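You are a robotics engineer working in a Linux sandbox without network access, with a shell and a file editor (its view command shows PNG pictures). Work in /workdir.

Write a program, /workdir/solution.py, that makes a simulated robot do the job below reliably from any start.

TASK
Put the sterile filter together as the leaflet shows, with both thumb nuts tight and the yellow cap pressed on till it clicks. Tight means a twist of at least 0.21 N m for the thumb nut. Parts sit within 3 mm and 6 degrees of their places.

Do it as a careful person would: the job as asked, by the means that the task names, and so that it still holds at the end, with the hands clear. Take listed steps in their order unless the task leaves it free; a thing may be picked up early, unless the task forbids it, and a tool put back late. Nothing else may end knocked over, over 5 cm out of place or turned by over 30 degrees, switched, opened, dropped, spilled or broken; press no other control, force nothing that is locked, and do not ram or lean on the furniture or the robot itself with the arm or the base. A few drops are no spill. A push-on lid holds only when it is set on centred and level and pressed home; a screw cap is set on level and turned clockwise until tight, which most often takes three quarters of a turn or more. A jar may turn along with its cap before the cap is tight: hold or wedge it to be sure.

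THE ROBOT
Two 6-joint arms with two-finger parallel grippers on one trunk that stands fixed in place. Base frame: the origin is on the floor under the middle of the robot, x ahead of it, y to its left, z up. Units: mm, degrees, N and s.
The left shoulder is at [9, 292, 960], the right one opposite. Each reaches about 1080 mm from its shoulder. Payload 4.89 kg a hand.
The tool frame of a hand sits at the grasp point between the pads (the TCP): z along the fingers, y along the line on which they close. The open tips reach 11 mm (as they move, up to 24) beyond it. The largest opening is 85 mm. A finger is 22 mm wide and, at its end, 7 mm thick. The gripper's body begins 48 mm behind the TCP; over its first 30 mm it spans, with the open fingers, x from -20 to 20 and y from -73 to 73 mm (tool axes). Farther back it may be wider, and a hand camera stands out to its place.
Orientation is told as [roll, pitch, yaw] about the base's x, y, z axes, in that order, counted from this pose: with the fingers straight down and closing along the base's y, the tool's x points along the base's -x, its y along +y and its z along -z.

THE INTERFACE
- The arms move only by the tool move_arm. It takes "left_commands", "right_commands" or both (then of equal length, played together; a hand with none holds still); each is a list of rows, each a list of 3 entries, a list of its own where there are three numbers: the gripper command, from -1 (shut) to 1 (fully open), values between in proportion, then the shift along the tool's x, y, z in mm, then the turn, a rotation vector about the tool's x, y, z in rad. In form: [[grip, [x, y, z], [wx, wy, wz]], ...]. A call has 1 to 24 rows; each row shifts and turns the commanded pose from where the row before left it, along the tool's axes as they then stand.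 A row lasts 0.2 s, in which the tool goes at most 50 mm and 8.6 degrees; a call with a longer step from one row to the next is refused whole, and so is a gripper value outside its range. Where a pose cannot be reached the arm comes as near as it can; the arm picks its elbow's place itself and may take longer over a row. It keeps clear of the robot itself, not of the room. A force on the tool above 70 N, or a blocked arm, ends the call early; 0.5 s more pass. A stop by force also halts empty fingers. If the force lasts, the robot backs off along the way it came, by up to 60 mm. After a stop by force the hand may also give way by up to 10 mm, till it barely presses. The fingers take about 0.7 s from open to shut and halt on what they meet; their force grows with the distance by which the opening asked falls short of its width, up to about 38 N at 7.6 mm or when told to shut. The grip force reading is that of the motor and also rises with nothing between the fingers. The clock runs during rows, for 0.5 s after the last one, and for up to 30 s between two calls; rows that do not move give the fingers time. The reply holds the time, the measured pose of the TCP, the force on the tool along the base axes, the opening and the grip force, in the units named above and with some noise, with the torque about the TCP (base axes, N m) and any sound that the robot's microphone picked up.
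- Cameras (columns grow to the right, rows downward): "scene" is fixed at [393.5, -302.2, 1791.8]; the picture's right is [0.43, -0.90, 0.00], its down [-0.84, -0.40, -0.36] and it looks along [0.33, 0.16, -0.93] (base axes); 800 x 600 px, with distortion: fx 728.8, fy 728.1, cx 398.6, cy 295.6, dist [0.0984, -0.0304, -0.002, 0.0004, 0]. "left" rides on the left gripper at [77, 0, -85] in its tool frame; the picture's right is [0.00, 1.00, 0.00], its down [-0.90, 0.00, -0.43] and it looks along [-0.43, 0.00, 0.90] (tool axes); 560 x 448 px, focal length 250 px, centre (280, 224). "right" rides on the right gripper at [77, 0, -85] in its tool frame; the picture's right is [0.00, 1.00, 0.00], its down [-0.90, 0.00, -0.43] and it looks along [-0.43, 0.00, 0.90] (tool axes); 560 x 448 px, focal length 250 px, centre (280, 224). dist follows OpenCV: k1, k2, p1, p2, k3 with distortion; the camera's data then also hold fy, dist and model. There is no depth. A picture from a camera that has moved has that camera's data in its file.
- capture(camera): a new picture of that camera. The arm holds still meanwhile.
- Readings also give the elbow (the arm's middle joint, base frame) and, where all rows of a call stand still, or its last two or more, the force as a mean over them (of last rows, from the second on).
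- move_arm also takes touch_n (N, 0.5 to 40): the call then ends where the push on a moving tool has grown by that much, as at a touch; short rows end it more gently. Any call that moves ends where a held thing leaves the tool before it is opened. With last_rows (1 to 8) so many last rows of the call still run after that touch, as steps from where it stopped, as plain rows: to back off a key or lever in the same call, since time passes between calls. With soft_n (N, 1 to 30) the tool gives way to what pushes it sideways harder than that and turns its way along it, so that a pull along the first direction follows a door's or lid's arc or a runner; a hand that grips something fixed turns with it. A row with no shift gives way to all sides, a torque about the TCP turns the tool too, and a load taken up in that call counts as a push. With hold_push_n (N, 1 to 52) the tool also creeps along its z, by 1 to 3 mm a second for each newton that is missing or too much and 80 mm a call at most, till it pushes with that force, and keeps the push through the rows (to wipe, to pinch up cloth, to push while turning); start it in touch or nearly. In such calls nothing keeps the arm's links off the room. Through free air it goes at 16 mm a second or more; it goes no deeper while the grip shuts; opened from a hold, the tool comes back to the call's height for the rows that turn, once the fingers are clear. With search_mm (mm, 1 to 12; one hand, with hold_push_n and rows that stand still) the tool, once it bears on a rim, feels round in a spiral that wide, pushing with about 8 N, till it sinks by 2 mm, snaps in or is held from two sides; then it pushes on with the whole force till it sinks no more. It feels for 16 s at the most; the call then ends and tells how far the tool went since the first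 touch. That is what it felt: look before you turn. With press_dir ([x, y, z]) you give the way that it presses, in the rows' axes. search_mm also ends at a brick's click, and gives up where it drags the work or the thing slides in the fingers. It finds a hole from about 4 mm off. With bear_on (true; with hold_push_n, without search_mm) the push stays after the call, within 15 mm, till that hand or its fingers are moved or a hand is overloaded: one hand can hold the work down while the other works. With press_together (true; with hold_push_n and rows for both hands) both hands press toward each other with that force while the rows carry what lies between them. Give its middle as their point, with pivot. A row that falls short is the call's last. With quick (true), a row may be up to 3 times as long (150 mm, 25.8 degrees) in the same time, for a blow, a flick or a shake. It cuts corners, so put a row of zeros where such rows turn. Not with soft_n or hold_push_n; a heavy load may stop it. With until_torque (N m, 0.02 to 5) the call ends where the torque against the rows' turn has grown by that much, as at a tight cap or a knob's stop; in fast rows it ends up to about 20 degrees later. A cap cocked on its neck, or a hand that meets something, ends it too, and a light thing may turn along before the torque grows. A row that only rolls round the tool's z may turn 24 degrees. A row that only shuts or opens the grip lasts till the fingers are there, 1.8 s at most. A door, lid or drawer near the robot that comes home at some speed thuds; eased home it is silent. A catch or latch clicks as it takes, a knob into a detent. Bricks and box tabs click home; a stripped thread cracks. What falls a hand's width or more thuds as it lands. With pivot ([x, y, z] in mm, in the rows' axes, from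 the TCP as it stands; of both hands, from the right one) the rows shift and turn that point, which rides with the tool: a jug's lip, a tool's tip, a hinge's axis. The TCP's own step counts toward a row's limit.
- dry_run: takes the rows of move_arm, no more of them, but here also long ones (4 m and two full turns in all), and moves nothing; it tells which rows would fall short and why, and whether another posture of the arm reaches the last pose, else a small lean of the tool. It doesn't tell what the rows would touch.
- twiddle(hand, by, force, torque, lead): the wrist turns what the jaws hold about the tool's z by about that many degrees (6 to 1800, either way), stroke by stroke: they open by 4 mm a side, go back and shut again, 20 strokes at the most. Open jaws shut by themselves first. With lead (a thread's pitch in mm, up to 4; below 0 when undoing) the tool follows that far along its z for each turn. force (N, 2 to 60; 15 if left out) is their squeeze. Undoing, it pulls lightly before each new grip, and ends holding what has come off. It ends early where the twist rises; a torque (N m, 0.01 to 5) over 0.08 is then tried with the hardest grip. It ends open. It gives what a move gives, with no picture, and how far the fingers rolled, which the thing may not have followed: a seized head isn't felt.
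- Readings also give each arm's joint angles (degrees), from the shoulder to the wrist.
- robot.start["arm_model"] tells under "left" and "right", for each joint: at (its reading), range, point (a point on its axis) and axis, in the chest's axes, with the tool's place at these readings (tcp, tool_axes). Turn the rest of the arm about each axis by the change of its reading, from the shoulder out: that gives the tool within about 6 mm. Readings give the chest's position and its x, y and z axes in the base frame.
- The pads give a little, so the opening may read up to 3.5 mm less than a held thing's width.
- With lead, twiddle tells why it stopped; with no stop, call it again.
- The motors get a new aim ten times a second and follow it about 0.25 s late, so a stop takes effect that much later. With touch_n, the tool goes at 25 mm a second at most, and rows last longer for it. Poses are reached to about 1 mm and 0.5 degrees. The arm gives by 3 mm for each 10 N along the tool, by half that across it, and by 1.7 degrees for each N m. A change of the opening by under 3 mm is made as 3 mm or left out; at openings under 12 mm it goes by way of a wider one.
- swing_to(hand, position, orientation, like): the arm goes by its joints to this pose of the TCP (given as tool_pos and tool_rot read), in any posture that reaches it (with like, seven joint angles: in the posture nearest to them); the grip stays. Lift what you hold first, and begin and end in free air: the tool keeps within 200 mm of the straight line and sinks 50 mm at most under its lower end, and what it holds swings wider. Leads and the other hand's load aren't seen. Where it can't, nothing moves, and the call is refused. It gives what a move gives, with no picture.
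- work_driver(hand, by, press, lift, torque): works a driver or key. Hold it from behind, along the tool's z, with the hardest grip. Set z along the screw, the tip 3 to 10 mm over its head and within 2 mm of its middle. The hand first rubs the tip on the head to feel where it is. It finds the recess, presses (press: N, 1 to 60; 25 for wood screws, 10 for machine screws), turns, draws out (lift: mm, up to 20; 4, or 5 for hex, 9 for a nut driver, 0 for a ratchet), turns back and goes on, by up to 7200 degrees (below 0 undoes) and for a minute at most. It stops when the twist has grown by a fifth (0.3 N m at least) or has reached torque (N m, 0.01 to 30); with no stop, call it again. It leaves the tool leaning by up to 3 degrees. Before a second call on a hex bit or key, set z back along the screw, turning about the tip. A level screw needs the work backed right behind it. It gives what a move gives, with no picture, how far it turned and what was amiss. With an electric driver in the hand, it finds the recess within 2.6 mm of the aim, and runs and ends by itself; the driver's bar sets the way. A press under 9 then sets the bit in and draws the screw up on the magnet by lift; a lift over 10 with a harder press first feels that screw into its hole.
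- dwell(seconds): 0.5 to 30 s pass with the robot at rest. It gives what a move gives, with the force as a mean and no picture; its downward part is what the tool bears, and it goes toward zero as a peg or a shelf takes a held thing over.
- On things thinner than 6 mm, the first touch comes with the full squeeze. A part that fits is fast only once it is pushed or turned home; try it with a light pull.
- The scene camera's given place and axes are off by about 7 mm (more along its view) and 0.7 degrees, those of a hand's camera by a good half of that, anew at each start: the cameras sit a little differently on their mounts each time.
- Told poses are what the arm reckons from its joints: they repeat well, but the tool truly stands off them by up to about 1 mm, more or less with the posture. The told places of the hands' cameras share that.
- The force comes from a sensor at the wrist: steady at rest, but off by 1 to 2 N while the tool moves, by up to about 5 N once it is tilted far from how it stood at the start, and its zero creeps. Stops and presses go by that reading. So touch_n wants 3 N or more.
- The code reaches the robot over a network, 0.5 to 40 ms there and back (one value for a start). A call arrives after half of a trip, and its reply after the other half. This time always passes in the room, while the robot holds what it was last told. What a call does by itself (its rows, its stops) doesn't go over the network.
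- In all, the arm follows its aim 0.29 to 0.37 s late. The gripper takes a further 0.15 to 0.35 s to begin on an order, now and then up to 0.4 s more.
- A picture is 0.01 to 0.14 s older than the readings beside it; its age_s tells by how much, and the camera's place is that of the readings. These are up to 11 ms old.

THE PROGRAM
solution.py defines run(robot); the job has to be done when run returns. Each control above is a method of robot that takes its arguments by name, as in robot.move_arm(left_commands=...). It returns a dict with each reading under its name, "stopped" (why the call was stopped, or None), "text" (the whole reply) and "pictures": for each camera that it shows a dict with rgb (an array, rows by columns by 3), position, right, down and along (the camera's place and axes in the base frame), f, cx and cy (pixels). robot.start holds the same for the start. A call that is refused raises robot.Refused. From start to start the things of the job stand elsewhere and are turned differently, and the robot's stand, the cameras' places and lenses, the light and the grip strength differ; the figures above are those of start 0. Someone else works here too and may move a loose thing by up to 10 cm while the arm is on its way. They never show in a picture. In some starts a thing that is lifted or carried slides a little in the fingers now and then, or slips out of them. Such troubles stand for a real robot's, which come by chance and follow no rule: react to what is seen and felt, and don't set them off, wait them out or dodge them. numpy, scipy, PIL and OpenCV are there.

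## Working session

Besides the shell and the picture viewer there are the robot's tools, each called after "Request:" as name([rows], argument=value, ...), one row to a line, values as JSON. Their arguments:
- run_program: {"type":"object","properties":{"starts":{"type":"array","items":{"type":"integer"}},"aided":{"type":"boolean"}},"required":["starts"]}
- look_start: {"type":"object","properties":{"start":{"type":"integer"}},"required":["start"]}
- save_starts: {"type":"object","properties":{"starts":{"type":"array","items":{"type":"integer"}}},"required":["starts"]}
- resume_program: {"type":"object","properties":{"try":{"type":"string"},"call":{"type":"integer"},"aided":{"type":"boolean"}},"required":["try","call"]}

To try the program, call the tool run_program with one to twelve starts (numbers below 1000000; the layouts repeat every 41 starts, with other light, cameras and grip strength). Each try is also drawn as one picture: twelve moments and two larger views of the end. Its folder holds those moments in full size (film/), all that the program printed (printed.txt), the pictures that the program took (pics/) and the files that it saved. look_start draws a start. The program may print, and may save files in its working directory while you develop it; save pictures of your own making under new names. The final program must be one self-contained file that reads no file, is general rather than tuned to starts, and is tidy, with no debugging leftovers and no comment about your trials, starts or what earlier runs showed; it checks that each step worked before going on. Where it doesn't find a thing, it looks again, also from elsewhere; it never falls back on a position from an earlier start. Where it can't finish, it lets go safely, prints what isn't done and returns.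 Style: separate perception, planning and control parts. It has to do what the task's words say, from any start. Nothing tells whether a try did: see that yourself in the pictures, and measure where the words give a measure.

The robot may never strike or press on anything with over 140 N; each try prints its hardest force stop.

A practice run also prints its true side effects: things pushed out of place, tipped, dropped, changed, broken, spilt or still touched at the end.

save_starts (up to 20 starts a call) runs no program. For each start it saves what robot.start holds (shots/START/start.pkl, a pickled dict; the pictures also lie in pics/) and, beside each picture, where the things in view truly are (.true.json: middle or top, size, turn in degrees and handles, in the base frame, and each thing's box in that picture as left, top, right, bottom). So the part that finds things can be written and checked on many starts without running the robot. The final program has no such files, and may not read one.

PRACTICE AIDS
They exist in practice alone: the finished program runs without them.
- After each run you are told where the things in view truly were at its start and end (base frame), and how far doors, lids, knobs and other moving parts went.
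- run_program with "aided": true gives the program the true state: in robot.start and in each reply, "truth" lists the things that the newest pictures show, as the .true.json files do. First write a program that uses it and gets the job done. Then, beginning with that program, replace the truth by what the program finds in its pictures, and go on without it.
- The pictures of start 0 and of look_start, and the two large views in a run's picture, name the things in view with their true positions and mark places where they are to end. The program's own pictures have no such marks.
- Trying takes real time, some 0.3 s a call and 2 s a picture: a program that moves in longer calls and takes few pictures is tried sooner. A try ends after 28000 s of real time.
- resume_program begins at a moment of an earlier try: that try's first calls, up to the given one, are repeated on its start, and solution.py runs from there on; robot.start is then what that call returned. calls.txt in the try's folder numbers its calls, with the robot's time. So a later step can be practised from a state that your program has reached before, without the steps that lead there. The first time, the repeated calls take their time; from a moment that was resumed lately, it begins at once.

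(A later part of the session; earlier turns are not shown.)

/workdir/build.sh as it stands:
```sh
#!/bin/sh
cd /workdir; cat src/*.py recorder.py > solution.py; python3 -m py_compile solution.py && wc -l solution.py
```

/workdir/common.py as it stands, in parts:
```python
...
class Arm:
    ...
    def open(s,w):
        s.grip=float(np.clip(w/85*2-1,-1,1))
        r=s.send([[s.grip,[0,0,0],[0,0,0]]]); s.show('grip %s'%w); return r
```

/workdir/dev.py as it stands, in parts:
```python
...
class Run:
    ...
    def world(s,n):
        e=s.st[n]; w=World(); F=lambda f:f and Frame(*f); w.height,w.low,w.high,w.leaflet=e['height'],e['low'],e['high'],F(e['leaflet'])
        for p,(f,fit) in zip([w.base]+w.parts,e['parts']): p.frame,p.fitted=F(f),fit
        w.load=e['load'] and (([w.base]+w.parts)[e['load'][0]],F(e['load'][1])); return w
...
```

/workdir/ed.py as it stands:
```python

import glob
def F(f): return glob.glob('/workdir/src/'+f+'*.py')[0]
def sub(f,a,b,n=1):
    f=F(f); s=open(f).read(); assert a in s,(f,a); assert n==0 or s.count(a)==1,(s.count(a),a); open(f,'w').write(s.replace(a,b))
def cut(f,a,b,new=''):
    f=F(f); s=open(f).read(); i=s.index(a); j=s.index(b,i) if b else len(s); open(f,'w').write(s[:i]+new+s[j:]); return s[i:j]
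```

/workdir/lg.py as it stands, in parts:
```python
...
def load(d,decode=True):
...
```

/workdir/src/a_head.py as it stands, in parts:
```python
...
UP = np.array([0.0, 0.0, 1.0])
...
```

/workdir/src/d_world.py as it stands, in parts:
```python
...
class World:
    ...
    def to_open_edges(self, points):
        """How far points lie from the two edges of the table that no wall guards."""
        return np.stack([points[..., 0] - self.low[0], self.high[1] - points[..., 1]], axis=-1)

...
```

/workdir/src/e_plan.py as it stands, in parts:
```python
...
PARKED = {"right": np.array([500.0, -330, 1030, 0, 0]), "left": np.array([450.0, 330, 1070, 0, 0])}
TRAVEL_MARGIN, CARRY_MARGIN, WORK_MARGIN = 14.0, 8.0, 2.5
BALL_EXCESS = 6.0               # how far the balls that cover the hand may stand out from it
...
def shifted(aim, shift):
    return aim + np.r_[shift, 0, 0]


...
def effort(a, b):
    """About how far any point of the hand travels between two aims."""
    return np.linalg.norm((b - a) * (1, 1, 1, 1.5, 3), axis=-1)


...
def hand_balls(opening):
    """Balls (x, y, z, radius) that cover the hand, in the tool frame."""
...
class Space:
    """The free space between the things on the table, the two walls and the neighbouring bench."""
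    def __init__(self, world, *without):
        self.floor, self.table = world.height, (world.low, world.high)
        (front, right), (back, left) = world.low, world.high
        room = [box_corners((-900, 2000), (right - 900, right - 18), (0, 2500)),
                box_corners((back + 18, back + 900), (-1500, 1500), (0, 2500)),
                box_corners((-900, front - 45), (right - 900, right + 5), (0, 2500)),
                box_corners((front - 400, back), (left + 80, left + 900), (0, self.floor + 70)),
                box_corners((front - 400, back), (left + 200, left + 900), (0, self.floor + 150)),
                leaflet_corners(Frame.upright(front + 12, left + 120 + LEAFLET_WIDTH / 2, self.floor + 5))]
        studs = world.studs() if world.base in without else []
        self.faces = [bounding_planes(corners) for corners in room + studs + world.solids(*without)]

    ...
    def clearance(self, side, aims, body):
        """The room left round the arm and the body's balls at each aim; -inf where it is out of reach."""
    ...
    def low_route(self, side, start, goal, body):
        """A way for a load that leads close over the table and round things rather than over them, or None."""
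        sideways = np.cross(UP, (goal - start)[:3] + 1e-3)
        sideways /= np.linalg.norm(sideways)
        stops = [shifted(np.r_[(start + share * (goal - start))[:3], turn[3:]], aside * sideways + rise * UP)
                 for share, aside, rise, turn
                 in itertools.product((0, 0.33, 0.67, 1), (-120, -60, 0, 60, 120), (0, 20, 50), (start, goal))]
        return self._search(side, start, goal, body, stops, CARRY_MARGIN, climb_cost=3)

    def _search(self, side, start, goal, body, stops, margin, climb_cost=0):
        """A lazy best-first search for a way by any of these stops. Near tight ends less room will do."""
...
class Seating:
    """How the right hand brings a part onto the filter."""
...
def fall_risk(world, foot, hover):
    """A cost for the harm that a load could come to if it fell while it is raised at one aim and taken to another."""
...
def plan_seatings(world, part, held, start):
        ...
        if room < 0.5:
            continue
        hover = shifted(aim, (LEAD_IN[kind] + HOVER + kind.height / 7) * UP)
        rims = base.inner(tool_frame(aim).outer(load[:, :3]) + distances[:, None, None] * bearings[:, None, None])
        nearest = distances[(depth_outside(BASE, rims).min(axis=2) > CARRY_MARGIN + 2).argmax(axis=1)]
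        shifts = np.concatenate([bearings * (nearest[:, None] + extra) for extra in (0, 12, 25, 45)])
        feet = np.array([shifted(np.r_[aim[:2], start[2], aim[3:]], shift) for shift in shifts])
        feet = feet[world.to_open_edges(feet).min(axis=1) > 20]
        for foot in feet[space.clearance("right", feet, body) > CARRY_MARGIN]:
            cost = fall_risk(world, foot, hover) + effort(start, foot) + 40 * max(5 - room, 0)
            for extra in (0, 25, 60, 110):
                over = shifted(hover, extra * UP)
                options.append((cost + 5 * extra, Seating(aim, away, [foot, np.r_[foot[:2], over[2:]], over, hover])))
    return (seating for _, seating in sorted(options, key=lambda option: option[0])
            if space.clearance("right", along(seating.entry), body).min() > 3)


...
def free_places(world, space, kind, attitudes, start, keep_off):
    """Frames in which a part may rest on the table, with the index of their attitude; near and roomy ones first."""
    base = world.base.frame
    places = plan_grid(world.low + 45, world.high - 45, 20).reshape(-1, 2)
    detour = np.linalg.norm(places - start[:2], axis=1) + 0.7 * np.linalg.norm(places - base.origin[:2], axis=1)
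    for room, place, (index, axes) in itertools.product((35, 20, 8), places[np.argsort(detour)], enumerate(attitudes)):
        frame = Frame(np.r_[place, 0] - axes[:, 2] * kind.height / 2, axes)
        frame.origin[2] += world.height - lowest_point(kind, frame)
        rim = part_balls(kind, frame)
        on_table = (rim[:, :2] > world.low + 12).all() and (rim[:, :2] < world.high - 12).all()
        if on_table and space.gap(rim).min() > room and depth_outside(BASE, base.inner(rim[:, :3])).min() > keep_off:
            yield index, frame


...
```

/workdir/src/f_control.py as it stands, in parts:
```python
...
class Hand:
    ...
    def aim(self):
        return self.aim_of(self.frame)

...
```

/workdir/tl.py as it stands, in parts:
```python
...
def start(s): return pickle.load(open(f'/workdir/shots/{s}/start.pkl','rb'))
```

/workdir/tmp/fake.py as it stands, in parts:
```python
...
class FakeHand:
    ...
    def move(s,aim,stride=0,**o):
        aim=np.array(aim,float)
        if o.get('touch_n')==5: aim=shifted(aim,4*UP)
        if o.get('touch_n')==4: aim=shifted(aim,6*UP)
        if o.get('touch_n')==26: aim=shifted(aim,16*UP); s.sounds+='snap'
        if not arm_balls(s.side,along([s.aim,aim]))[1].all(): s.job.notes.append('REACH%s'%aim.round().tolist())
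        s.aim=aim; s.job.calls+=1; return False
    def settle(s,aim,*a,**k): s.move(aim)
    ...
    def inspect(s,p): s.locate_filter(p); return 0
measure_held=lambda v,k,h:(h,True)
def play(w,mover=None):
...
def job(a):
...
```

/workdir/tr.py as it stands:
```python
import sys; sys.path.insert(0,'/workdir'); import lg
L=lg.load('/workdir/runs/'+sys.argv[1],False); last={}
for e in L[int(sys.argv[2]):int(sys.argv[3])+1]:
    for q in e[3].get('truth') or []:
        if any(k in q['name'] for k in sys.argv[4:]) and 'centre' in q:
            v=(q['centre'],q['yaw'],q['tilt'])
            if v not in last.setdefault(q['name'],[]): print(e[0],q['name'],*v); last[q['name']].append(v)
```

Request:
run_program(starts=[126,133,134,135,136,137,138,139,140,141,142,143], aided=true)

```text
start 126: the program ran to its end; ended at 942 s after 342 calls; force stops 0; side effects: none; picture: runs/025_start126/film.png
truly, at the start (base frame, mm): filter base middle [793.0, -59.0, 813.0], turned 93.0 degrees; porous support disc middle [684.0, 170.0, 747.0], turned -17.0 degrees; membrane ring middle [673.0, 27.0, 747.0], turned -32.0 degrees; filter barrel middle [826.0, 77.0, 767.0], turned -170.0 degrees; stepped seal middle [800.0, -337.0, 747.0], turned -72.0 degrees; head plate middle [684.0, -236.0, 754.0], turned 103.0 degrees; thumb nut middle [971.0, -456.0, 748.0], turned -59.0 degrees; thumb nut middle [702.0, -424.0, 748.0], turned 177.0 degrees; inlet cap middle [852.0, -229.0, 749.0], turned -52.0 degrees; track shoe middle [496.0, 351.0, 768.0], turned -95.0 degrees; retaining cap middle [390.0, 345.0, 747.0], turned 90.0 degrees; track shoe middle [495.0, 429.0, 768.0], turned -86.0 degrees
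truly, at the end (base frame, mm): filter base middle [793.0, -59.0, 813.0], turned 93.0 degrees; porous support disc middle [795.0, -59.0, 787.0], turned 57.0 degrees; membrane ring middle [795.0, -58.0, 795.0], turned -98.0 degrees; filter barrel middle [795.0, -59.0, 824.0], turned -167.0 degrees; stepped seal middle [795.0, -58.0, 855.0], turned -80.0 degrees; head plate middle [795.0, -58.0, 877.0], turned 93.0 degrees; thumb nut middle [791.0, 1.0, 881.0], turned -112.0 degrees; thumb nut middle [798.0, -118.0, 881.0], turned 165.0 degrees; inlet cap middle [795.0, -58.0, 889.0], turned -29.0 degrees; track shoe middle [496.0, 351.0, 768.0], turned -95.0 degrees; track shoe middle [495.0, 429.0, 768.0], turned -86.0 degrees; pump drive middle [465.0, 560.0, 811.0], turned -90.0 degrees; pump leaflet middle [719.0, 560.0, 873.0], turned -90.0 degrees
#341 The filter is assembled.

start 133: the program ran to its end; ended at 1056 s after 394 calls; force stops 0; side effects: none; picture: runs/025_start133/film.png
truly, at the start (base frame, mm): filter base middle [858.0, -171.0, 813.0], turned -92.0 degrees; porous support disc middle [1032.0, 52.0, 747.0], turned -134.0 degrees; membrane ring middle [745.0, -11.0, 747.0], turned -59.0 degrees; filter barrel middle [760.0, 85.0, 767.0], turned -14.0 degrees; stepped seal middle [854.0, -350.0, 747.0], turned -89.0 degrees; head plate middle [745.0, -162.0, 754.0], turned -85.0 degrees; thumb nut middle [802.0, -434.0, 748.0], turned -60.0 degrees; thumb nut middle [731.0, -446.0, 748.0], turned 84.0 degrees; inlet cap middle [887.0, -498.0, 749.0], turned -80.0 degrees; door middle [100.0, -622.0, 999.0], turned to 0.0 degrees (shut 0.0, open 100.0); track shoe middle [545.0, 351.0, 768.0], turned -95.0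 degrees
truly, at the end (base frame, mm): filter base middle [858.0, -171.0, 813.0], turned -92.0 degrees; porous support disc middle [857.0, -171.0, 787.0], turned 133.0 degrees; membrane ring middle [857.0, -170.0, 795.0], turned -51.0 degrees; filter barrel middle [856.0, -171.0, 824.0], turned 63.0 degrees; stepped seal middle [856.0, -171.0, 855.0], turned -101.0 degrees; head plate middle [857.0, -170.0, 877.0], turned -92.0 degrees; thumb nut middle [855.0, -231.0, 881.0], turned -79.0 degrees; thumb nut middle [858.0, -111.0, 881.0], turned 20.0 degrees; inlet cap middle [857.0, -170.0, 888.0], turned -110.0 degrees; track shoe middle [545.0, 351.0, 768.0], turned -95.0 degrees; retaining cap middle [440.0, 345.0, 747.0], turned 90.0 degrees; star nut middle [460.0, 415.0, 748.0], turned 90.0 degrees; track shoe middle [544.0, 429.0, 768.0], turned -86.0 degrees; pump drive middle [515.0, 560.0, 811.0], turned -90.0 degrees
truly, parts that move: door turns from 0 (shut) to 100 (open) degrees: 0 at the start, 0 to 0 on the way, 0 at the end
#303 Trying again: the cap could not be gripped
#393 The filter is assembled.

start 134: the program ran to its end; ended at 880 s after 321 calls; force stops 0; side effects: none; picture: runs/025_start134/film.png
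truly, at the start (base frame, mm): filter base middle [767.0, -183.0, 813.0], turned -84.0 degrees; porous support disc middle [774.0, -12.0, 747.0], turned 20.0 degrees; membrane ring middle [607.0, -64.0, 747.0], turned 65.0 degrees; filter barrel middle [809.0, 89.0, 767.0], turned 63.0 degrees; stepped seal middle [694.0, -398.0, 747.0], turned 172.0 degrees; head plate middle [638.0, -196.0, 754.0], turned -81.0 degrees; thumb nut middle [603.0, -364.0, 748.0], turned 113.0 degrees; thumb nut middle [772.0, -540.0, 748.0], turned 30.0 degrees; inlet cap middle [768.0, -397.0, 749.0], turned -81.0 degrees; track shoe middle [445.0, 301.0, 768.0], turned -95.0 degrees; door middle [0.0, -672.0, 999.0], turned to 0.0 degrees (shut 0.0, open 100.0)
truly, at the end (base frame, mm): filter base middle [767.0, -183.0, 813.0], turned -84.0 degrees; porous support disc middle [766.0, -183.0, 787.0], turned 66.0 degrees; membrane ring middle [767.0, -183.0, 795.0], turned 131.0 degrees; filter barrel middle [766.0, -183.0, 824.0], turned 114.0 degrees; stepped seal middle [766.0, -183.0, 855.0], turned 168.0 degrees; head plate middle [766.0, -183.0, 877.0], turned -83.0 degrees; thumb nut middle [773.0, -242.0, 881.0], turned 63.0 degrees; thumb nut middle [759.0, -123.0, 881.0], turned -6.0 degrees; inlet cap middle [766.0, -183.0, 888.0], turned -94.0 degrees; track shoe middle [445.0, 301.0, 768.0], turned -95.0 degrees; track shoe middle [444.0, 379.0, 768.0], turned -86.0 degrees; retaining cap middle [340.0, 295.0, 747.0], turned 90.0 degrees; pump leaflet middle [669.0, 510.0, 873.0], turned -90.0 degrees
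truly, parts that move: door turns from 0 (shut) to 100 (open) degrees: 0 at the start, 0 to 0 on the way, 0 at the end
#320 The filter is assembled.

start 135: the program ran to its end; ended at 1072 s after 418 calls; force stops 0; side effects: none; picture: runs/025_start135/film.png
truly, at the start (base frame, mm): filter base middle [898.0, -160.0, 813.0], turned -91.0 degrees; porous support disc middle [926.0, 70.0, 747.0], turned -23.0 degrees; membrane ring middle [813.0, 0.0, 747.0], turned 125.0 degrees; filter barrel middle [771.0, 101.0, 767.0], turned 105.0 degrees; stepped seal middle [765.0, -458.0, 747.0], turned -73.0 degrees; head plate middle [787.0, -138.0, 754.0], turned -90.0 degrees; thumb nut middle [978.0, -496.0, 748.0], turned -171.0 degrees; thumb nut middle [882.0, -354.0, 748.0], turned -48.0 degrees; inlet cap middle [783.0, -318.0, 749.0], turned 54.0 degrees; door middle [150.0, -622.0, 999.0], turned to 0.0 degrees (shut 0.0, open 100.0); track shoe middle [596.0, 351.0, 768.0], turned -95.0 degrees; retaining cap middle [490.0, 345.0, 747.0], turned 90.0 degrees; track shoe middle [595.0, 429.0, 768.0], turned -86.0 degrees; star nut middle [510.0, 415.0, 748.0], turned 90.0 degrees; star nut middle [438.0, 415.0, 748.0], turned 90.0 degrees
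truly, at the end (base frame, mm): filter base middle [877.0, -164.0, 813.0], turned -90.0 degrees; porous support disc middle [876.0, -163.0, 787.0], turned 107.0 degrees; membrane ring middle [876.0, -163.0, 795.0], turned -155.0 degrees; filter barrel middle [875.0, -163.0, 824.0], turned 65.0 degrees; stepped seal middle [875.0, -163.0, 855.0], turned -85.0 degrees; head plate middle [875.0, -164.0, 877.0], turned -90.0 degrees; thumb nut middle [875.0, -104.0, 881.0], turned 137.0 degrees; thumb nut middle [875.0, -224.0, 881.0], turned -84.0 degrees; inlet cap middle [875.0, -164.0, 888.0], turned 34.0 degrees; retaining cap middle [490.0, 345.0, 747.0], turned 90.0 degrees; track shoe middle [596.0, 351.0, 768.0], turned -95.0 degrees; track shoe middle [595.0, 429.0, 768.0], turned -86.0 degrees
truly, parts that move: door turns from 0 (shut) to 100 (open) degrees: 0 at the start, 0 to 0 on the way, 0 at the end
#148 Trying again: the barrel has slid in the fingers
#172 Trying again: the barrel has slid in the fingers
#417 The filter is assembled.

start 136: the program ran to its end; ended at 910 s after 329 calls; force stops 0; side effects: none; picture: runs/025_start136/film.png
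truly, at the start (base frame, mm): filter base middle [778.0, -207.0, 813.0], turned -93.0 degrees; porous support disc middle [703.0, 77.0, 747.0], turned 37.0 degrees; membrane ring middle [906.0, 87.0, 747.0], turned 133.0 degrees; filter barrel middle [721.0, -20.0, 767.0], turned 26.0 degrees; stepped seal middle [678.0, -477.0, 747.0], turned 44.0 degrees; head plate middle [670.0, -217.0, 754.0], turned -92.0 degrees; thumb nut middle [725.0, -346.0, 748.0], turned -51.0 degrees; thumb nut middle [773.0, -461.0, 748.0], turned 100.0 degrees; inlet cap middle [807.0, -383.0, 749.0], turned 126.0 degrees; track shoe middle [495.0, 301.0, 768.0], turned -95.0 degrees; retaining cap middle [390.0, 295.0, 747.0], turned 90.0 degrees
truly, at the end (base frame, mm): filter base middle [778.0, -207.0, 813.0], turned -93.0 degrees; porous support disc middle [777.0, -206.0, 787.0], turned -17.0 degrees; membrane ring middle [777.0, -206.0, 795.0], turned 135.0 degrees; filter barrel middle [777.0, -207.0, 824.0], turned 62.0 degrees; stepped seal middle [776.0, -206.0, 855.0], turned 31.0 degrees; head plate middle [777.0, -207.0, 877.0], turned 87.0 degrees; thumb nut middle [773.0, -267.0, 881.0], turned -56.0 degrees; thumb nut middle [780.0, -147.0, 881.0], turned 80.0 degrees; inlet cap middle [777.0, -207.0, 888.0], turned 142.0 degrees; track shoe middle [495.0, 301.0, 768.0], turned -95.0 degrees; retaining cap middle [390.0, 295.0, 747.0], turned 90.0 degrees; pump leaflet middle [719.0, 510.0, 873.0], turned -90.0 degrees
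#328 The filter is assembled.

start 137: the program ran to its end; ended at 903 s after 314 calls; force stops 0; side effects: none; picture: runs/025_start137/film.png
truly, at the start (base frame, mm): filter base middle [872.0, -210.0, 813.0], turned -90.0 degrees; porous support disc middle [879.0, 59.0, 747.0], turned 166.0 degrees; membrane ring middle [734.0, -97.0, 747.0], turned 174.0 degrees; filter barrel middle [821.0, -38.0, 767.0], turned -144.0 degrees; stepped seal middle [777.0, -442.0, 747.0], turned -154.0 degrees; head plate middle [752.0, -234.0, 754.0], turned 71.0 degrees; thumb nut middle [779.0, -353.0, 748.0], turned 34.0 degrees; thumb nut middle [999.0, -475.0, 748.0], turned 180.0 degrees; inlet cap middle [895.0, -480.0, 749.0], turned 70.0 degrees; door middle [100.0, -672.0, 999.0], turned to 0.0 degrees (shut 0.0, open 100.0); track shoe middle [545.0, 301.0, 768.0], turned -95.0 degrees
truly, at the end (base frame, mm): filter base middle [872.0, -210.0, 813.0], turned -90.0 degrees; porous support disc middle [871.0, -209.0, 787.0], turned -179.0 degrees; membrane ring middle [870.0, -209.0, 795.0], turned 105.0 degrees; filter barrel middle [871.0, -209.0, 824.0], turned -104.0 degrees; stepped seal middle [870.0, -209.0, 855.0], turned -163.0 degrees; head plate middle [870.0, -209.0, 877.0], turned 90.0 degrees; thumb nut middle [870.0, -270.0, 881.0], turned -24.0 degrees; thumb nut middle [870.0, -150.0, 881.0], turned 126.0 degrees; inlet cap middle [870.0, -209.0, 888.0], turned 70.0 degrees; pump leaflet middle [769.0, 510.0, 873.0], turned -90.0 degrees
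truly, parts that move: door turns from 0 (shut) to 100 (open) degrees: 0 at the start, 0 to 0 on the way, 0 at the end
#313 The filter is assembled.

start 138: the program ran to its end; ended at 986 s after 363 calls; force stops 0; side effects: none; picture: runs/025_start138/film.png
truly, at the start (base frame, mm): filter base middle [872.0, -260.0, 813.0], turned -90.0 degrees; porous support disc middle [849.0, 42.0, 747.0], turned 29.0 degrees; membrane ring middle [754.0, -151.0, 747.0], turned 84.0 degrees; filter barrel middle [953.0, 28.0, 767.0], turned 68.0 degrees; stepped seal middle [876.0, -103.0, 747.0], turned 145.0 degrees; head plate middle [743.0, -303.0, 754.0], turned -121.0 degrees; thumb nut middle [840.0, -419.0, 748.0], turned 93.0 degrees; thumb nut middle [758.0, -484.0, 748.0], turned -134.0 degrees; inlet cap middle [710.0, -536.0, 749.0], turned 66.0 degrees; track shoe middle [546.0, 251.0, 768.0], turned -95.0 degrees; retaining cap middle [440.0, 245.0, 747.0], turned 90.0 degrees
truly, at the end (base frame, mm): filter base middle [872.0, -260.0, 813.0], turned -90.0 degrees; porous support disc middle [871.0, -260.0, 787.0], turned -11.0 degrees; membrane ring middle [871.0, -259.0, 795.0], turned 14.0 degrees; filter barrel middle [871.0, -259.0, 824.0], turned 125.0 degrees; stepped seal middle [870.0, -260.0, 855.0], turned 102.0 degrees; head plate middle [870.0, -260.0, 877.0], turned -90.0 degrees; thumb nut middle [871.0, -320.0, 881.0], turned 48.0 degrees; thumb nut middle [870.0, -200.0, 881.0], turned -132.0 degrees; inlet cap middle [871.0, -260.0, 889.0], turned 66.0 degrees; track shoe middle [544.0, 329.0, 768.0], turned -86.0 degrees; track shoe middle [546.0, 251.0, 768.0], turned -95.0 degrees; pump drive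 middle [515.0, 460.0, 811.0], turned -90.0 degrees; pump leaflet middle [769.0, 460.0, 873.0], turned -90.0 degrees
#122 Trying again: the barrel has slid in the fingers
#362 The filter is assembled.

start 139: the program ran to its end; ended at 856 s after 295 calls; force stops 0; side effects: none; picture: runs/025_start139/film.png
truly, at the start (base frame, mm): filter base middle [813.0, -211.0, 813.0], turned -80.0 degrees; porous support disc middle [801.0, -26.0, 747.0], turned 153.0 degrees; membrane ring middle [699.0, -14.0, 747.0], turned -124.0 degrees; filter barrel middle [731.0, 87.0, 767.0], turned -133.0 degrees; stepped seal middle [689.0, -389.0, 747.0], turned -72.0 degrees; head plate middle [683.0, -256.0, 754.0], turned -75.0 degrees; thumb nut middle [819.0, -421.0, 748.0], turned -153.0 degrees; thumb nut middle [908.0, -472.0, 748.0], turned -172.0 degrees; inlet cap middle [789.0, -352.0, 749.0], turned -112.0 degrees; track shoe middle [496.0, 301.0, 768.0], turned -95.0 degrees
truly, at the end (base frame, mm): filter base middle [813.0, -211.0, 813.0], turned -80.0 degrees; porous support disc middle [812.0, -211.0, 787.0], turned 94.0 degrees; membrane ring middle [812.0, -211.0, 795.0], turned -93.0 degrees; filter barrel middle [811.0, -211.0, 824.0], turned -174.0 degrees; stepped seal middle [812.0, -211.0, 855.0], turned -32.0 degrees; head plate middle [812.0, -211.0, 877.0], turned -80.0 degrees; thumb nut middle [822.0, -270.0, 881.0], turned 160.0 degrees; thumb nut middle [801.0, -152.0, 881.0], turned -142.0 degrees; inlet cap middle [811.0, -211.0, 889.0], turned -141.0 degrees; track shoe middle [496.0, 301.0, 768.0], turned -95.0 degrees; track shoe middle [495.0, 379.0, 768.0], turned -86.0 degrees; star nut middle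 [410.0, 365.0, 748.0], turned 90.0 degrees; retaining cap middle [390.0, 295.0, 747.0], turned 90.0 degrees; pump drive middle [465.0, 510.0, 811.0], turned -90.0 degrees; pump leaflet middle [719.0, 510.0, 873.0], turned -90.0 degrees
#294 The filter is assembled.

start 140: the program ran to its end; ended at 997 s after 375 calls; force stops 0; side effects: none; picture: runs/025_start140/film.png
truly, at the start (base frame, mm): filter base middle [874.0, -151.0, 813.0], turned -89.0 degrees; porous support disc middle [827.0, 91.0, 747.0], turned -164.0 degrees; membrane ring middle [726.0, 72.0, 747.0], turned 18.0 degrees; filter barrel middle [771.0, -15.0, 767.0], turned 69.0 degrees; stepped seal middle [751.0, -348.0, 747.0], turned -176.0 degrees; head plate middle [745.0, -145.0, 754.0], turned -114.0 degrees; thumb nut middle [849.0, -31.0, 748.0], turned 14.0 degrees; thumb nut middle [847.0, -291.0, 748.0], turned 140.0 degrees; inlet cap middle [973.0, -465.0, 749.0], turned -53.0 degrees; track shoe middle [545.0, 351.0, 768.0], turned -95.0 degrees; retaining cap middle [440.0, 345.0, 747.0], turned 90.0 degrees; track shoe middle [544.0, 429.0, 768.0], turned -86.0 degrees
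truly, at the end (base frame, mm): filter base middle [874.0, -151.0, 813.0], turned -89.0 degrees; porous support disc middle [873.0, -151.0, 787.0], turned 110.0 degrees; membrane ring middle [873.0, -151.0, 795.0], turned -1.0 degrees; filter barrel middle [873.0, -150.0, 824.0], turned -20.0 degrees; stepped seal middle [873.0, -151.0, 855.0], turned -168.0 degrees; head plate middle [873.0, -151.0, 877.0], turned -89.0 degrees; thumb nut middle [871.0, -91.0, 881.0], turned -100.0 degrees; thumb nut middle [874.0, -211.0, 881.0], turned 131.0 degrees; inlet cap middle [873.0, -151.0, 888.0], turned -73.0 degrees; track shoe middle [545.0, 351.0, 768.0], turned -95.0 degrees; retaining cap middle [440.0, 345.0, 747.0], turned 90.0 degrees
#63 Trying again: the support disc has slid in the fingers
#65 Trying again: stopped in row 8 (right hand): the held thing left the tool; the commanded pose is now the measured one
#374 The filter is assembled.

start 141: the program ran to its end; ended at 995 s after 359 calls; force stops 0; side effects: none; picture: runs/025_start141/film.png
truly, at the start (base frame, mm): filter base middle [819.0, -179.0, 813.0], turned -91.0 degrees; porous support disc middle [830.0, -31.0, 747.0], turned 18.0 degrees; membrane ring middle [702.0, -21.0, 747.0], turned 11.0 degrees; filter barrel middle [684.0, -134.0, 767.0], turned 73.0 degrees; stepped seal middle [790.0, -430.0, 747.0], turned -170.0 degrees; head plate middle [697.0, -276.0, 754.0], turned -93.0 degrees; thumb nut middle [711.0, -420.0, 748.0], turned 55.0 degrees; thumb nut middle [873.0, -572.0, 748.0], turned -143.0 degrees; inlet cap middle [743.0, -556.0, 749.0], turned 31.0 degrees; track shoe middle [496.0, 251.0, 768.0], turned -95.0 degrees; retaining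 cap middle [390.0, 245.0, 747.0], turned 90.0 degrees; track shoe middle [494.0, 329.0, 768.0], turned -86.0 degrees; star nut middle [410.0, 315.0, 748.0], turned 90.0 degrees
truly, at the end (base frame, mm): filter base middle [819.0, -179.0, 813.0], turned -91.0 degrees; porous support disc middle [818.0, -179.0, 787.0], turned -24.0 degrees; membrane ring middle [818.0, -178.0, 795.0], turned 53.0 degrees; filter barrel middle [818.0, -179.0, 824.0], turned 112.0 degrees; stepped seal middle [817.0, -179.0, 855.0], turned 179.0 degrees; head plate middle [817.0, -179.0, 877.0], turned -91.0 degrees; thumb nut middle [816.0, -239.0, 881.0], turned -13.0 degrees; thumb nut middle [818.0, -119.0, 881.0], turned 129.0 degrees; inlet cap middle [817.0, -179.0, 888.0], turned 27.0 degrees; pump leaflet middle [719.0, 460.0, 873.0], turned -90.0 degrees
#51 Trying again: the support disc could not be gripped
#358 The filter is assembled.

start 142: the program ran to its end; ended at 1105 s after 437 calls; force stops 0; side effects: none; picture: runs/025_start142/film.png
truly, at the start (base frame, mm): filter base middle [766.0, -181.0, 813.0], turned -82.0 degrees; porous support disc middle [727.0, -321.0, 747.0], turned 5.0 degrees; membrane ring middle [679.0, 1.0, 747.0], turned 60.0 degrees; filter barrel middle [774.0, 7.0, 767.0], turned -32.0 degrees; stepped seal middle [763.0, -435.0, 747.0], turned -115.0 degrees; head plate middle [627.0, -260.0, 754.0], turned 76.0 degrees; thumb nut middle [667.0, -449.0, 748.0], turned 138.0 degrees; thumb nut middle [660.0, -579.0, 748.0], turned -2.0 degrees; inlet cap middle [657.0, -380.0, 749.0], turned 55.0 degrees; track shoe middle [445.0, 301.0, 768.0], turned -95.0 degrees; track shoe middle [444.0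, 379.0, 768.0], turned -86.0 degrees
truly, at the end (base frame, mm): filter base middle [766.0, -181.0, 813.0], turned -82.0 degrees; porous support disc middle [765.0, -181.0, 787.0], turned 82.0 degrees; membrane ring middle [765.0, -181.0, 795.0], turned 108.0 degrees; filter barrel middle [765.0, -181.0, 824.0], turned -2.0 degrees; stepped seal middle [764.0, -182.0, 855.0], turned -117.0 degrees; head plate middle [764.0, -182.0, 877.0], turned 97.0 degrees; thumb nut middle [772.0, -241.0, 881.0], turned 91.0 degrees; thumb nut middle [756.0, -122.0, 881.0], turned -46.0 degrees; inlet cap middle [764.0, -182.0, 888.0], turned 54.0 degrees; track shoe middle [445.0, 301.0, 768.0], turned -95.0 degrees; pump leaflet middle [669.0, 510.0, 873.0], turned -90.0 degrees
#103 Trying again: the barrel is not seen as it was gripped
#199 Trying again: stopped in row 6 (right hand): the held thing left the tool; the commanded pose is now the measured one
#361 Trying again: stopped in row 9 (right hand): the held thing left the tool; the commanded pose is now the measured one
#436 The filter is assembled.

start 143: the program ran to its end; ended at 939 s after 359 calls; force stops 0; side effects: none; picture: runs/025_start143/film.png
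truly, at the start (base frame, mm): filter base middle [810.0, -161.0, 813.0], turned -88.0 degrees; porous support disc middle [696.0, 141.0, 747.0], turned -49.0 degrees; membrane ring middle [689.0, -57.0, 747.0], turned -140.0 degrees; filter barrel middle [805.0, 82.0, 767.0], turned -168.0 degrees; stepped seal middle [972.0, -434.0, 747.0], turned -101.0 degrees; head plate middle [669.0, -194.0, 754.0], turned -101.0 degrees; thumb nut middle [701.0, -511.0, 748.0], turned -160.0 degrees; thumb nut middle [675.0, -377.0, 748.0], turned 48.0 degrees; inlet cap middle [766.0, -322.0, 749.0], turned 42.0 degrees; door middle [50.0, -622.0, 999.0], turned to 0.0 degrees (shut 0.0, open 100.0)
truly, at the end (base frame, mm): filter base middle [810.0, -161.0, 813.0], turned -88.0 degrees; porous support disc middle [809.0, -161.0, 787.0], turned -84.0 degrees; membrane ring middle [809.0, -160.0, 795.0], turned -128.0 degrees; filter barrel middle [808.0, -161.0, 824.0], turned -124.0 degrees; stepped seal middle [808.0, -161.0, 855.0], turned -94.0 degrees; head plate middle [809.0, -161.0, 877.0], turned -89.0 degrees; thumb nut middle [807.0, -101.0, 881.0], turned 95.0 degrees; thumb nut middle [810.0, -221.0, 881.0], turned 34.0 degrees; inlet cap middle [809.0, -161.0, 888.0], turned 64.0 degrees; track shoe middle [495.0, 351.0, 768.0], turned -95.0 degrees; pump leaflet middle [718.0, 560.0, 873.0], turned -90.0 degrees
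truly, parts that move: door turns from 0 (shut) to 100 (open) degrees: 0 at the start, 0 to 0 on the way, 0 at the end
#48 Trying again: the support disc could not be gripped
#358 The filter is assembled.
```

```bash
cd /workdir && cp -r src bak/src_1030; python tr.py 025_start133 290 304 cap | grep inlet; python tr.py 025_start141 40 52 disc; python tr.py 025_start143 38 49 disc; for s in 135 138 142; do echo == $s; grep "held barrel" runs/025_start$s/dbg.txt; done; python tr.py 025_start135 140 175 barrel;  python tr.py 025_start138 112 125 barrel; python tr.py 025_start142 94 104 barrel; python drops.py 025; grep -c "pose barrel [345]" runs/025_start142/dbg.txt
```

```text
290 inlet cap [887.0, -498.0, 749.0] -80.0 0
299 inlet cap [885.0, -443.0, 749.0] -109.0 0
40 porous support disc [830.0, -31.0, 747.0] 18.0 0
43 porous support disc [894.0, 26.0, 747.0] 18.0 0
38 porous support disc [696.0, 141.0, 747.0] -49.0 0
42 porous support disc [669.0, 56.0, 747.0] -45.0 0
== 135
#142 held barrel [ 0.01 -0.   -1.2 ] True
#147 held barrel [ 0.03 -0.03  2.89] True
#166 held barrel [-0.01 -0.   -1.51] True
#171 held barrel [ 0.    0.04 13.5 ] True
#191 held barrel [-0.   -0.01 -1.23] True
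#196 held barrel [-0.02  0.    1.27] True
#199 held barrel [0.01 0.01 1.61] True
== 138
#117 held barrel [-0.01  0.01 -0.26] True
#121 held barrel [ 0.    0.   22.01] True
#140 held barrel [-0.02  0.   -0.61] True
#143 held barrel [-0.   -0.    0.03] True
#146 held barrel [ 0.02  0.01 -0.06] True
== 142
#96 held barrel [-0.01 -0.03 -0.26] True
#100 held barrel [ 0.   -0.    6.16] False
#145 held barrel [-0.01  0.01 -0.3 ] True
#148 held barrel [ 0.01 -0.05  0.04] True
#151 held barrel [ 0.01 -0.01  0.05] True
140 filter barrel [771.0, 101.0, 767.0] 105.0 0
141 filter barrel [771.0, 100.0, 768.0] 105.0 0
142 filter barrel [771.0, 100.0, 767.0] 105.0 0
143 filter barrel [772.0, 101.0, 785.0] 105.0 0
144 filter barrel [781.0, -110.0, 803.0] -145.0 1
145 filter barrel [786.0, -214.0, 803.0] -145.0 1
146 filter barrel [786.0, -214.0, 783.0] -145.0 1
148 filter barrel [787.0, -214.0, 785.0] -145.0 0
149 filter barrel [666.0, -217.0, 785.0] -145.0 0
150 filter barrel [777.0, 85.0, 781.0] 105.0 0
151 filter barrel [778.0, 85.0, 768.0] 105.0 0
152 filter barrel [778.0, 85.0, 767.0] 105.0 0
167 filter barrel [778.0, 85.0, 786.0] 105.0 1
168 filter barrel [782.0, -97.0, 781.0] -145.0 0
169 filter barrel [784.0, -187.0, 782.0] -145.0 0
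170 filter barrel [784.0, -186.0, 777.0] -145.0 1
172 filter barrel [783.0, -186.0, 779.0] -145.0 1
173 filter barrel [663.0, -189.0, 798.0] -146.0 1
174 filter barrel [778.0, 86.0, 784.0] 105.0 1
175 filter barrel [779.0, 86.0, 768.0] 105.0 1
112 filter barrel [825.0, -15.0, 767.0] 68.0 0
116 filter barrel [825.0, -15.0, 768.0] 68.0 0
118 filter barrel [825.0, -15.0, 786.0] 68.0 0
119 filter barrel [736.0, -168.0, 768.0] 25.0 0
120 filter barrel [780.0, -259.0, 768.0] 25.0 0
122 filter barrel [780.0, -259.0, 786.0] 25.0 0
123 filter barrel [794.0, -178.0, 806.0] 25.0 0
124 filter barrel [825.0, -15.0, 786.0] 75.0 0
125 filter barrel [825.0, -15.0, 768.0] 75.0 0
94 filter barrel [781.0, -55.0, 767.0] -34.0 0
95 filter barrel [781.0, -55.0, 768.0] -34.0 0
97 filter barrel [782.0, -55.0, 785.0] -34.0 0
98 filter barrel [634.0, -27.0, 768.0] -40.0 0
99 filter barrel [670.0, -149.0, 768.0] -40.0 0
102 filter barrel [670.0, -150.0, 767.0] -40.0 0
025_start140 65 disc [ 789 -201  809] [718 -59 809] -> ([718.0, -95.0, 753.0], 15, 36) front 660.0
025_start142 199 plate [ 734 -319  799] [ 787 -346  780] -> ([771.0, -333.0, 762.0], 6, 21) front 564.0
025_start142 361 cap [ 658 -380  786] [ 810 -367  786] -> ([773.0, -370.0, 749.0], 0, 37) front 564.0
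2
```

```bash
cd /workdir && grep -n "self.table\b" src/*.py; cat > tmp/e53.py <<'E'
import sys; sys.path.insert(0,'/workdir')
from ed import *
cut('e_plan','''        stops = [shifted(np.r_[(start + share''','''        return self._search(side, start, goal, body, stops, CARRY_MARGIN''','''        choices = itertools.product((0, 0.33, 0.67, 1), (-120, -60, 0, 60, 120), (0, 20, 50, 80), (start, goal))
        stops = np.array([shifted(np.r_[(start + share * (goal - start))[:3], turn[3:]], aside * sideways + rise * UP)
                          for share, aside, rise, turn in choices])
        well_on_table = np.array([self.low + EDGE_MARGIN, self.high - EDGE_MARGIN, start[:2], goal[:2]])
        stops[:, :2] = np.clip(stops[:, :2], well_on_table.min(axis=0), well_on_table.max(axis=0))
''')
sub('e_plan','self.floor, self.table = world.height, (world.low, world.high)','self.floor, self.low, self.high = world.height, world.low, world.high')
sub('e_plan','TRAVEL_MARGIN, CARRY_MARGIN, WORK_MARGIN = 14.0, 8.0, 2.5','TRAVEL_MARGIN, CARRY_MARGIN, WORK_MARGIN, EDGE_MARGIN = 14.0, 8.0, 2.5, 60.0')
sub('e_plan','''    for room, place, (index, axes) in itertools.product((35, 20, 8), places[np.argsort(detour)], enumerate(attitudes)):
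''','''    choices = sorted((far + 2400 / room, room, *place) for far, place in zip(detour, places) for room in (35, 20, 8))
    for (_, room, *place), (index, axes) in itertools.product(choices, enumerate(attitudes)):
''')
E
python tmp/e53.py
python - <<'E'
s=open('/workdir/tmp/fake.py').read()
s=s.replace("        s.aim=aim; s.job.calls+=1","        if s.job.load and s.job.carrier is s:\n            d=s.job.world.to_open_edges(aim).min()\n            if d<35 and aim[2]>785: s.job.notes.append('EDGE %s %d z%d'%(s.job.load.part.kind.name[-4:],d,aim[2]))\n            if aim[2]>945: s.job.notes.append('HIGH %s z%d'%(s.job.load.part.kind.name[-4:],aim[2]))\n        s.aim=aim; s.job.calls+=1")
s=s.replace("measure_held=","_rt=Space.route\ndef _route(sp,side,a,b,body):\n    if len(body)>len(hand_balls(50)): print('LOADROUTE')\n    return _rt(sp,side,a,b,body)\nSpace.route=_route\nmeasure_held=")
open('/workdir/tmp/fake.py','w').write(s)
E
export OMP_NUM_THREADS=1 OPENBLAS_NUM_THREADS=1; time python tmp/fake.py 1 4 1 | grep "EDGE\|HIGH\|LOADR\|Trying\|HOPEL\|REACH\|Trace"
```

```text
src/e_plan.py:100:        self.floor, self.table = world.height, (world.low, world.high)
0/1 ['nut>752,-396'] 8s ['F:barrel', 'F:seal', 'HIGH seal z948', 'HIGH seal z948', 'F:cap']
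3/1 ['seal>797,-262'] 8s ['F:barrel', 'HIGH seal z948', 'HIGH seal z948', 'F:nut', 'LOADROUTE', 'F:nut']
4/1 ['seal>729,-545'] 7s ['F:seal', 'HIGH seal z948', 'HIGH seal z948', 'F:nut']
5/1 ['nut>850,-437'] 9s ['F:disc', 'F:barrel', 'HIGH rrel z970', 'F:seal', 'HIGH seal z948', 'F:nut']
7/1 ['cap>688,-204'] 6s ['F:ring', 'F:barrel', 'HIGH seal z948', 'HIGH seal z948', 'F:nut', 'EDGE cap 28 z786']
8/1 ['disc>885,35'] 14s ['F:disc', 'F:ring', 'F:barrel', 'LOADROUTE', 'HIGH rrel z955', 'HIGH rrel z955']
9/1 ['disc>884,-67'] 8s ['F:disc', 'HIGH seal z948', 'HIGH seal z948', 'F:nut', 'F:nut']
10/1 ['disc>972,84'] 8s ['F:disc', 'HIGH rrel z970', 'HIGH seal z948', 'F:nut', 'F:cap']
11/1 ['plate>654,-142'] 8s ['F:barrel', 'HIGH rrel z970', 'HIGH rrel z970', 'HIGH seal z948', 'HIGH seal z948', 'F:nut']
12/1 ['ring>897,11'] 11s ['F:plate', 'base', 'F:disc', 'F:ring', 'F:seal', 'HIGH seal z948', 'F:nut']
13/1 ['ring>857,38'] 10s ['F:ring', 'F:seal', 'HIGH seal z948', 'HIGH seal z948']
14/1 ['plate>720,-190'] 5s ['F:disc', 'HIGH seal z948', 'HIGH seal z948', 'F:nut']
15/1 ['disc>792,35'] 9s ['F:disc', 'F:barrel', 'HIGH seal z948', 'HIGH seal z948', 'F:cap']
16/1 ['disc>799,56'] 8s ['HIGH seal z948', 'HIGH seal z948']
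19/1 ['ring>690,81'] 8s ['HIGH seal z948', 'HIGH seal z948', 'F:nut']
20/1 ['plate>654,-134'] 6s ['F:seal', 'HIGH seal z948', 'HIGH seal z948', 'F:nut']
21/1 ['plate>719,-125'] 8s ['F:barrel', 'F:seal', 'HIGH seal z948', 'HIGH seal z948', 'EDGE  nut 21 z785']
24/1 ['cap>738,-238'] 11s ['F:disc', 'F:ring', 'HIGH rrel z970', 'HIGH rrel z970', 'HIGH seal z948', 'HIGH seal z948', 'F:cap']
25/1 ['seal>934,-259'] 13s ['F:plate', 'base', 'F:disc', 'F:barrel', 'HIGH seal z948', 'HIGH seal z948', 'F:nut']
26/1 ['cap>847,-428'] 7s ['F:ring', 'F:barrel', 'F:seal', 'HIGH seal z948', 'HIGH seal z948']
27/1 ['ring>758,178'] 9s ['F:ring', 'F:seal', 'HIGH seal z948', 'HIGH seal z948', 'F:cap']
0/2 ['nut>674,-432'] 11s ['F:barrel', 'F:seal', 'LOADROUTE', 'HIGH seal z948', 'HIGH seal z948', 'F:nut', 'F:cap']
3/2 ['seal>723,-369'] 8s ['F:barrel', 'HIGH seal z948', 'HIGH seal z948', 'F:nut', 'F:nut']
4/2 ['plate>691,-358'] 6s ['HIGH seal z948', 'HIGH seal z948', 'F:nut']
5/2 ['barrel>821,37'] 10s ['F:disc', 'F:barrel', 'HIGH rrel z970', 'HIGH rrel z970', 'F:seal', 'HIGH seal z948', 'HIGH seal z948']
7/2 ['plate>806,14'] 7s ['F:ring', 'F:barrel', 'HIGH seal z948', 'HIGH seal z948', 'F:nut']
9/2 ['nut>783,-608'] 9s ['F:disc', 'HIGH seal z948', 'HIGH seal z948', 'F:nut', 'F:nut']
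10/2 ['seal>886,-428'] 9s ['F:disc', 'HIGH rrel z970', 'F:seal', 'HIGH seal z948', 'F:nut', 'F:cap']
11/2 ['ring>696,-65'] 9s ['F:barrel', 'HIGH rrel z970', 'HIGH rrel z970', 'HIGH seal z948', 'HIGH seal z948', 'F:nut']
12/2 ['cap>725,-273'] 13s ['F:plate', 'base', 'F:disc', 'F:seal', 'HIGH seal z948', 'F:nut', 'EDGE cap 15 z786']
13/2 ['seal>708,-527'] 10s ['F:ring', 'F:seal', 'HIGH seal z948', 'HIGH seal z948']
14/2 ['ring>692,-174'] 5s ['F:disc', 'HIGH seal z948', 'HIGH seal z948', 'F:nut']
15/2 ['ring>792,-70'] 8s ['F:disc', 'F:barrel', 'HIGH seal z948', 'HIGH seal z948', 'F:cap']
16/2 ['ring>662,27'] 6s ['HIGH seal z948', 'HIGH seal z948']
19/2 ['barrel>835,77'] 10s ['F:barrel', 'HIGH seal z948', 'HIGH seal z948', 'F:nut']
20/2 ['plate>659,-111'] 7s ['F:seal', 'HIGH seal z948', 'HIGH seal z948', 'F:nut']
21/2 ['seal>898,-565'] 7s ['F:barrel', 'F:seal', 'HIGH seal z948', 'HIGH seal z948', 'EDGE  nut 22 z785']
24/2 ['nut>683,-352'] 10s ['F:disc', 'F:ring', 'HIGH seal z948', 'HIGH seal z948', 'EDGE  nut 23 z785', 'F:cap']
25/2 ['nut>845,-542'] 14s ['F:plate', 'base', 'F:disc', 'F:barrel', 'HIGH seal z948', 'HIGH seal z948', 'F:nut']
26/2 ['plate>701,-266'] 7s ['F:ring', 'F:barrel', 'F:seal', 'HIGH seal z948', 'HIGH seal z948']
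0/3 ['nut>768,-371'] 9s ['F:barrel', 'F:seal', 'HIGH seal z948', 'HIGH seal z948', 'F:cap']
3/3 ['cap>823,-291'] 8s ['F:barrel', 'HIGH seal z948', 'HIGH seal z948', 'F:nut', 'LOADROUTE', 'F:nut']
4/3 ['nut>851,-534'] 6s ['HIGH seal z948', 'HIGH seal z948', 'F:nut']
7/3 ['disc>809,96'] 10s ['F:disc', 'F:ring', 'F:barrel', 'HIGH seal z948', 'HIGH seal z948', 'F:nut']
9/3 ['cap>852,-530'] 9s ['F:disc', 'HIGH seal z948', 'HIGH seal z948', 'F:nut', 'F:nut']
10/3 ['cap>924,-563'] 8s ['F:disc', 'HIGH rrel z970', 'HIGH seal z948', 'F:nut', 'F:cap']
11/3 ['barrel>751,44'] 11s ['F:barrel', 'HIGH rrel z970', 'HIGH rrel z970', 'HIGH seal z948', 'HIGH seal z948', 'F:nut']
12/3 ['cap>782,-237'] 13s ['F:plate', 'base', 'F:disc', 'F:seal', 'HIGH seal z948', 'HIGH seal z948', 'F:nut']
13/3 ['plate>654,-275'] 9s ['F:ring', 'F:seal', 'HIGH seal z948', 'HIGH seal z948']
14/3 ['disc>898,105'] 6s ['F:disc', 'HIGH seal z948', 'HIGH seal z948', 'F:nut']
15/3 ['nut>895,-477'] 8s ['F:disc', 'F:barrel', 'HIGH seal z948', 'HIGH seal z948', 'F:cap']
16/3 ['seal>710,-480'] 6s ['F:seal', 'HIGH seal z948', 'HIGH seal z948']
19/3 ['ring>661,-54'] 8s ['HIGH seal z948', 'HIGH seal z948', 'F:nut']
20/3 ['plate>661,-260'] 6s ['F:seal', 'HIGH seal z948', 'HIGH seal z948', 'F:nut']
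21/3 ['disc>730,48'] 6s ['F:barrel', 'F:seal', 'HIGH seal z948', 'HIGH seal z948', 'EDGE  nut 20 z785']
23/3 ['disc>587,-140'] 6s ['F:ring', 'HIGH seal z948', 'HIGH seal z948', 'F:nut']
24/3 ['cap>757,-236'] 11s ['F:disc', 'F:ring', 'HIGH seal z948', 'HIGH seal z948', 'F:cap']
25/3 ['disc>904,50'] 13s ['F:plate', 'base', 'F:disc', 'F:barrel', 'HIGH seal z948', 'HIGH seal z948', 'F:nut']
26/3 ['seal>821,-588'] 8s ['F:ring', 'F:barrel', 'F:seal', 'HIGH seal z948', 'HIGH seal z948']
real	6m16.456s
user	12m8.352s
sys	0m9.081s
```

```bash
cd /workdir && cat > tmp/e54.py <<'E'
import sys; sys.path.insert(0,'/workdir')
from ed import *
cut('e_plan','''        for foot in feet[space.clearance''','''    return (seating for _, seating''','''        feet = feet[space.clearance("right", feet, body) > CARRY_MARGIN]
        for foot, extra in itertools.product(feet, (0, 25, 60, 110)):
            over = shifted(hover, extra * UP)
            cost = fall_risk(world, foot, over) + 12 * extra + effort(start, foot) + 40 * max(5 - room, 0)
            options.append((cost, Seating(aim, away, [foot, np.r_[foot[:2], over[2:]], over, hover])))
''')
E
python tmp/e54.py; export OMP_NUM_THREADS=1 OPENBLAS_NUM_THREADS=1; time python tmp/fake.py 1 2 1 | grep "EDGE\|HIGH\|LOADR\|Trying\|HOPEL\|REACH\|Trace"; grep -h " way " runs/025_start13[4569]/dbg.txt | cut -c1-190 | grep -v " 8[12][0-9], -*[0-9]*, 0\]\]"
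```

```text
3/1 ['seal>797,-262'] 9s ['F:barrel', 'F:nut', 'LOADROUTE', 'F:nut']
7/1 ['cap>688,-204'] 8s ['F:ring', 'F:barrel', 'F:nut', 'EDGE cap 28 z786']
21/1 ['plate>719,-125'] 7s ['F:barrel', 'F:seal', 'EDGE  nut 21 z785']
#106 way [[729, 73, 798, 0, 0], [653, 17, 798, 0, 0], [674, -143, 798, 47, 0], [674, -143, 860, 47, 0], [767, -184, 860, 47, 0]]
#133 way [[695, -399, 783, 0, 0], [683, -217, 783, -4, 0], [683, -217, 889, -4, 0], [767, -184, 889, -4, 0]]
#154 way [[639, -198, 779, -81, 0], [669, -223, 779, -84, 0], [669, -223, 919, -84, 0], [767, -184, 919, -84, 0]]
#180 way [[604, -365, 786, 0, 0], [684, -406, 786, 0, 0], [801, -313, 786, -24, 0], [801, -313, 927, -24, 0], [774, -244, 927, -24, 0]]
#230 way [[769, -469, 786, 0, 0], [849, -356, 836, 0, 0], [834, -96, 836, -14, 0], [834, -96, 786, -14, 0], [834, -96, 927, -14, 0], [761, -124, 927, -14, 0]]
#291 way [[769, -398, 786, 0, 0], [815, -306, 786, -14, 0], [815, -306, 932, -14, 0], [767, -184, 932, -14, 0]]
#143 way [[772, 100, 796, 0, 0], [781, -111, 816, 110, 0], [786, -215, 816, 110, 0], [786, -215, 796, 110, 0], [786, -215, 858, 110, 0], [875, -164, 858, 110, 0]]
#167 way [[778, 85, 795, 0, 0], [782, -98, 815, 110, 0], [784, -187, 815, 110, 0], [784, -187, 795, 110, 0], [784, -187, 857, 110, 0], [875, -164, 857, 110, 0]]
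#192 way [[779, 86, 795, 0, 0], [781, -26, 815, 0, 0], [784, -252, 815, -41, 0], [784, -252, 795, -41, 0], [784, -252, 858, -41, 0], [874, -164, 858, -41, 0]]
#227 way [[838, -14, 780, 0, 0], [845, -46, 780, -10, 0], [845, -46, 946, -10, 0], [875, -164, 886, -10, 0]]
#257 way [[749, -154, 776, 87, 0], [773, -136, 776, 89, 0], [773, -136, 917, 89, 0], [875, -164, 917, 89, 0]]
#280 way [[882, -353, 782, 0, 0], [914, -293, 782, -11, 0], [914, -293, 925, -11, 0], [875, -224, 925, -11, 0]]
#329 way [[898, -396, 783, 0, 0], [765, -289, 803, 0, 0], [797, -38, 803, -31, 0], [857, -32, 783, -31, 0], [857, -32, 923, -31, 0], [876, -104, 923, -31, 0]]
#383 way [[783, -318, 783, 0, 0], [837, -368, 783, 0, 0], [908, -290, 783, -20, 0], [908, -290, 929, -20, 0], [875, -164, 929, -20, 0]]
#115 way [[721, -18, 799, 0, 0], [643, -94, 799, 37, 0], [692, -150, 799, 37, 0], [692, -150, 860, 37, 0], [777, -205, 860, 37, 0]]
#151 way [[678, -443, 783, 0, 0], [719, -404, 803, 0, 0], [803, -325, 783, -13, 0], [803, -325, 949, -13, 0], [778, -205, 889, -13, 0]]
#177 way [[670, -216, 778, 88, 0], [658, -125, 778, 88, 0], [736, -7, 778, -93, 0], [786, -40, 778, -93, 0], [786, -40, 919, -93, 0], [778, -206, 919, -93, 0]]
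#205 way [[726, -344, 785, 0, 0], [791, -381, 805, 0, 0], [832, -363, 805, 0, 0], [849, -290, 785, 17, 0], [849, -290, 927, 17, 0], [775, -265, 927, 17, 0]]
#245 way [[774, -460, 785, 0, 0], [850, -342, 835, 7, 0], [867, -213, 835, 7, 0], [824, -79, 835, 7, 0], [824, -79, 785, 7, 0], [824, -79, 927, 7, 0], [781, -146, 927, 7, 0]]
#299 way [[808, -381, 786, 0, 0], [854, -290, 786, 17, 0], [854, -290, 932, 17, 0], [778, -205, 932, 17, 0]]
#93 way [[731, 88, 798, 0, 0], [666, -122, 798, -40, 0], [723, -227, 798, -40, 0], [723, -227, 860, -40, 0], [812, -211, 860, -40, 0]]
#119 way [[690, -389, 783, -35, 0], [748, -406, 783, -35, 0], [730, -249, 783, 5, 0], [730, -249, 889, 5, 0], [811, -211, 889, 5, 0]]
#146 way [[682, -257, 779, -75, 0], [715, -256, 779, -80, 0], [715, -256, 919, -80, 0], [811, -211, 919, -80, 0]]
#171 way [[818, -421, 785, 0, 0], [853, -338, 785, -20, 0], [853, -338, 927, -20, 0], [822, -270, 927, -20, 0]]
#209 way [[909, -472, 785, -70, 0], [909, -472, 835, -10, 0], [872, -120, 835, -10, 0], [872, -120, 785, -10, 0], [872, -120, 926, -10, 0], [801, -152, 926, -10, 0]]
#265 way [[789, -351, 786, 20, 0], [902, -393, 836, 20, 0], [877, -118, 836, -10, 0], [877, -118, 786, -10, 0], [877, -118, 932, -10, 0], [811, -211, 932, -10, 0]]
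real	2m16.273s
user	4m20.862s
sys	0m3.858s
```

```bash
cd /workdir && ./final.sh && ./build.sh
```

```text
1941 solution.py
once: ['staticmethod', '__matmul__', 'dict', 'isinstance', 'run']
1996 solution.py
```

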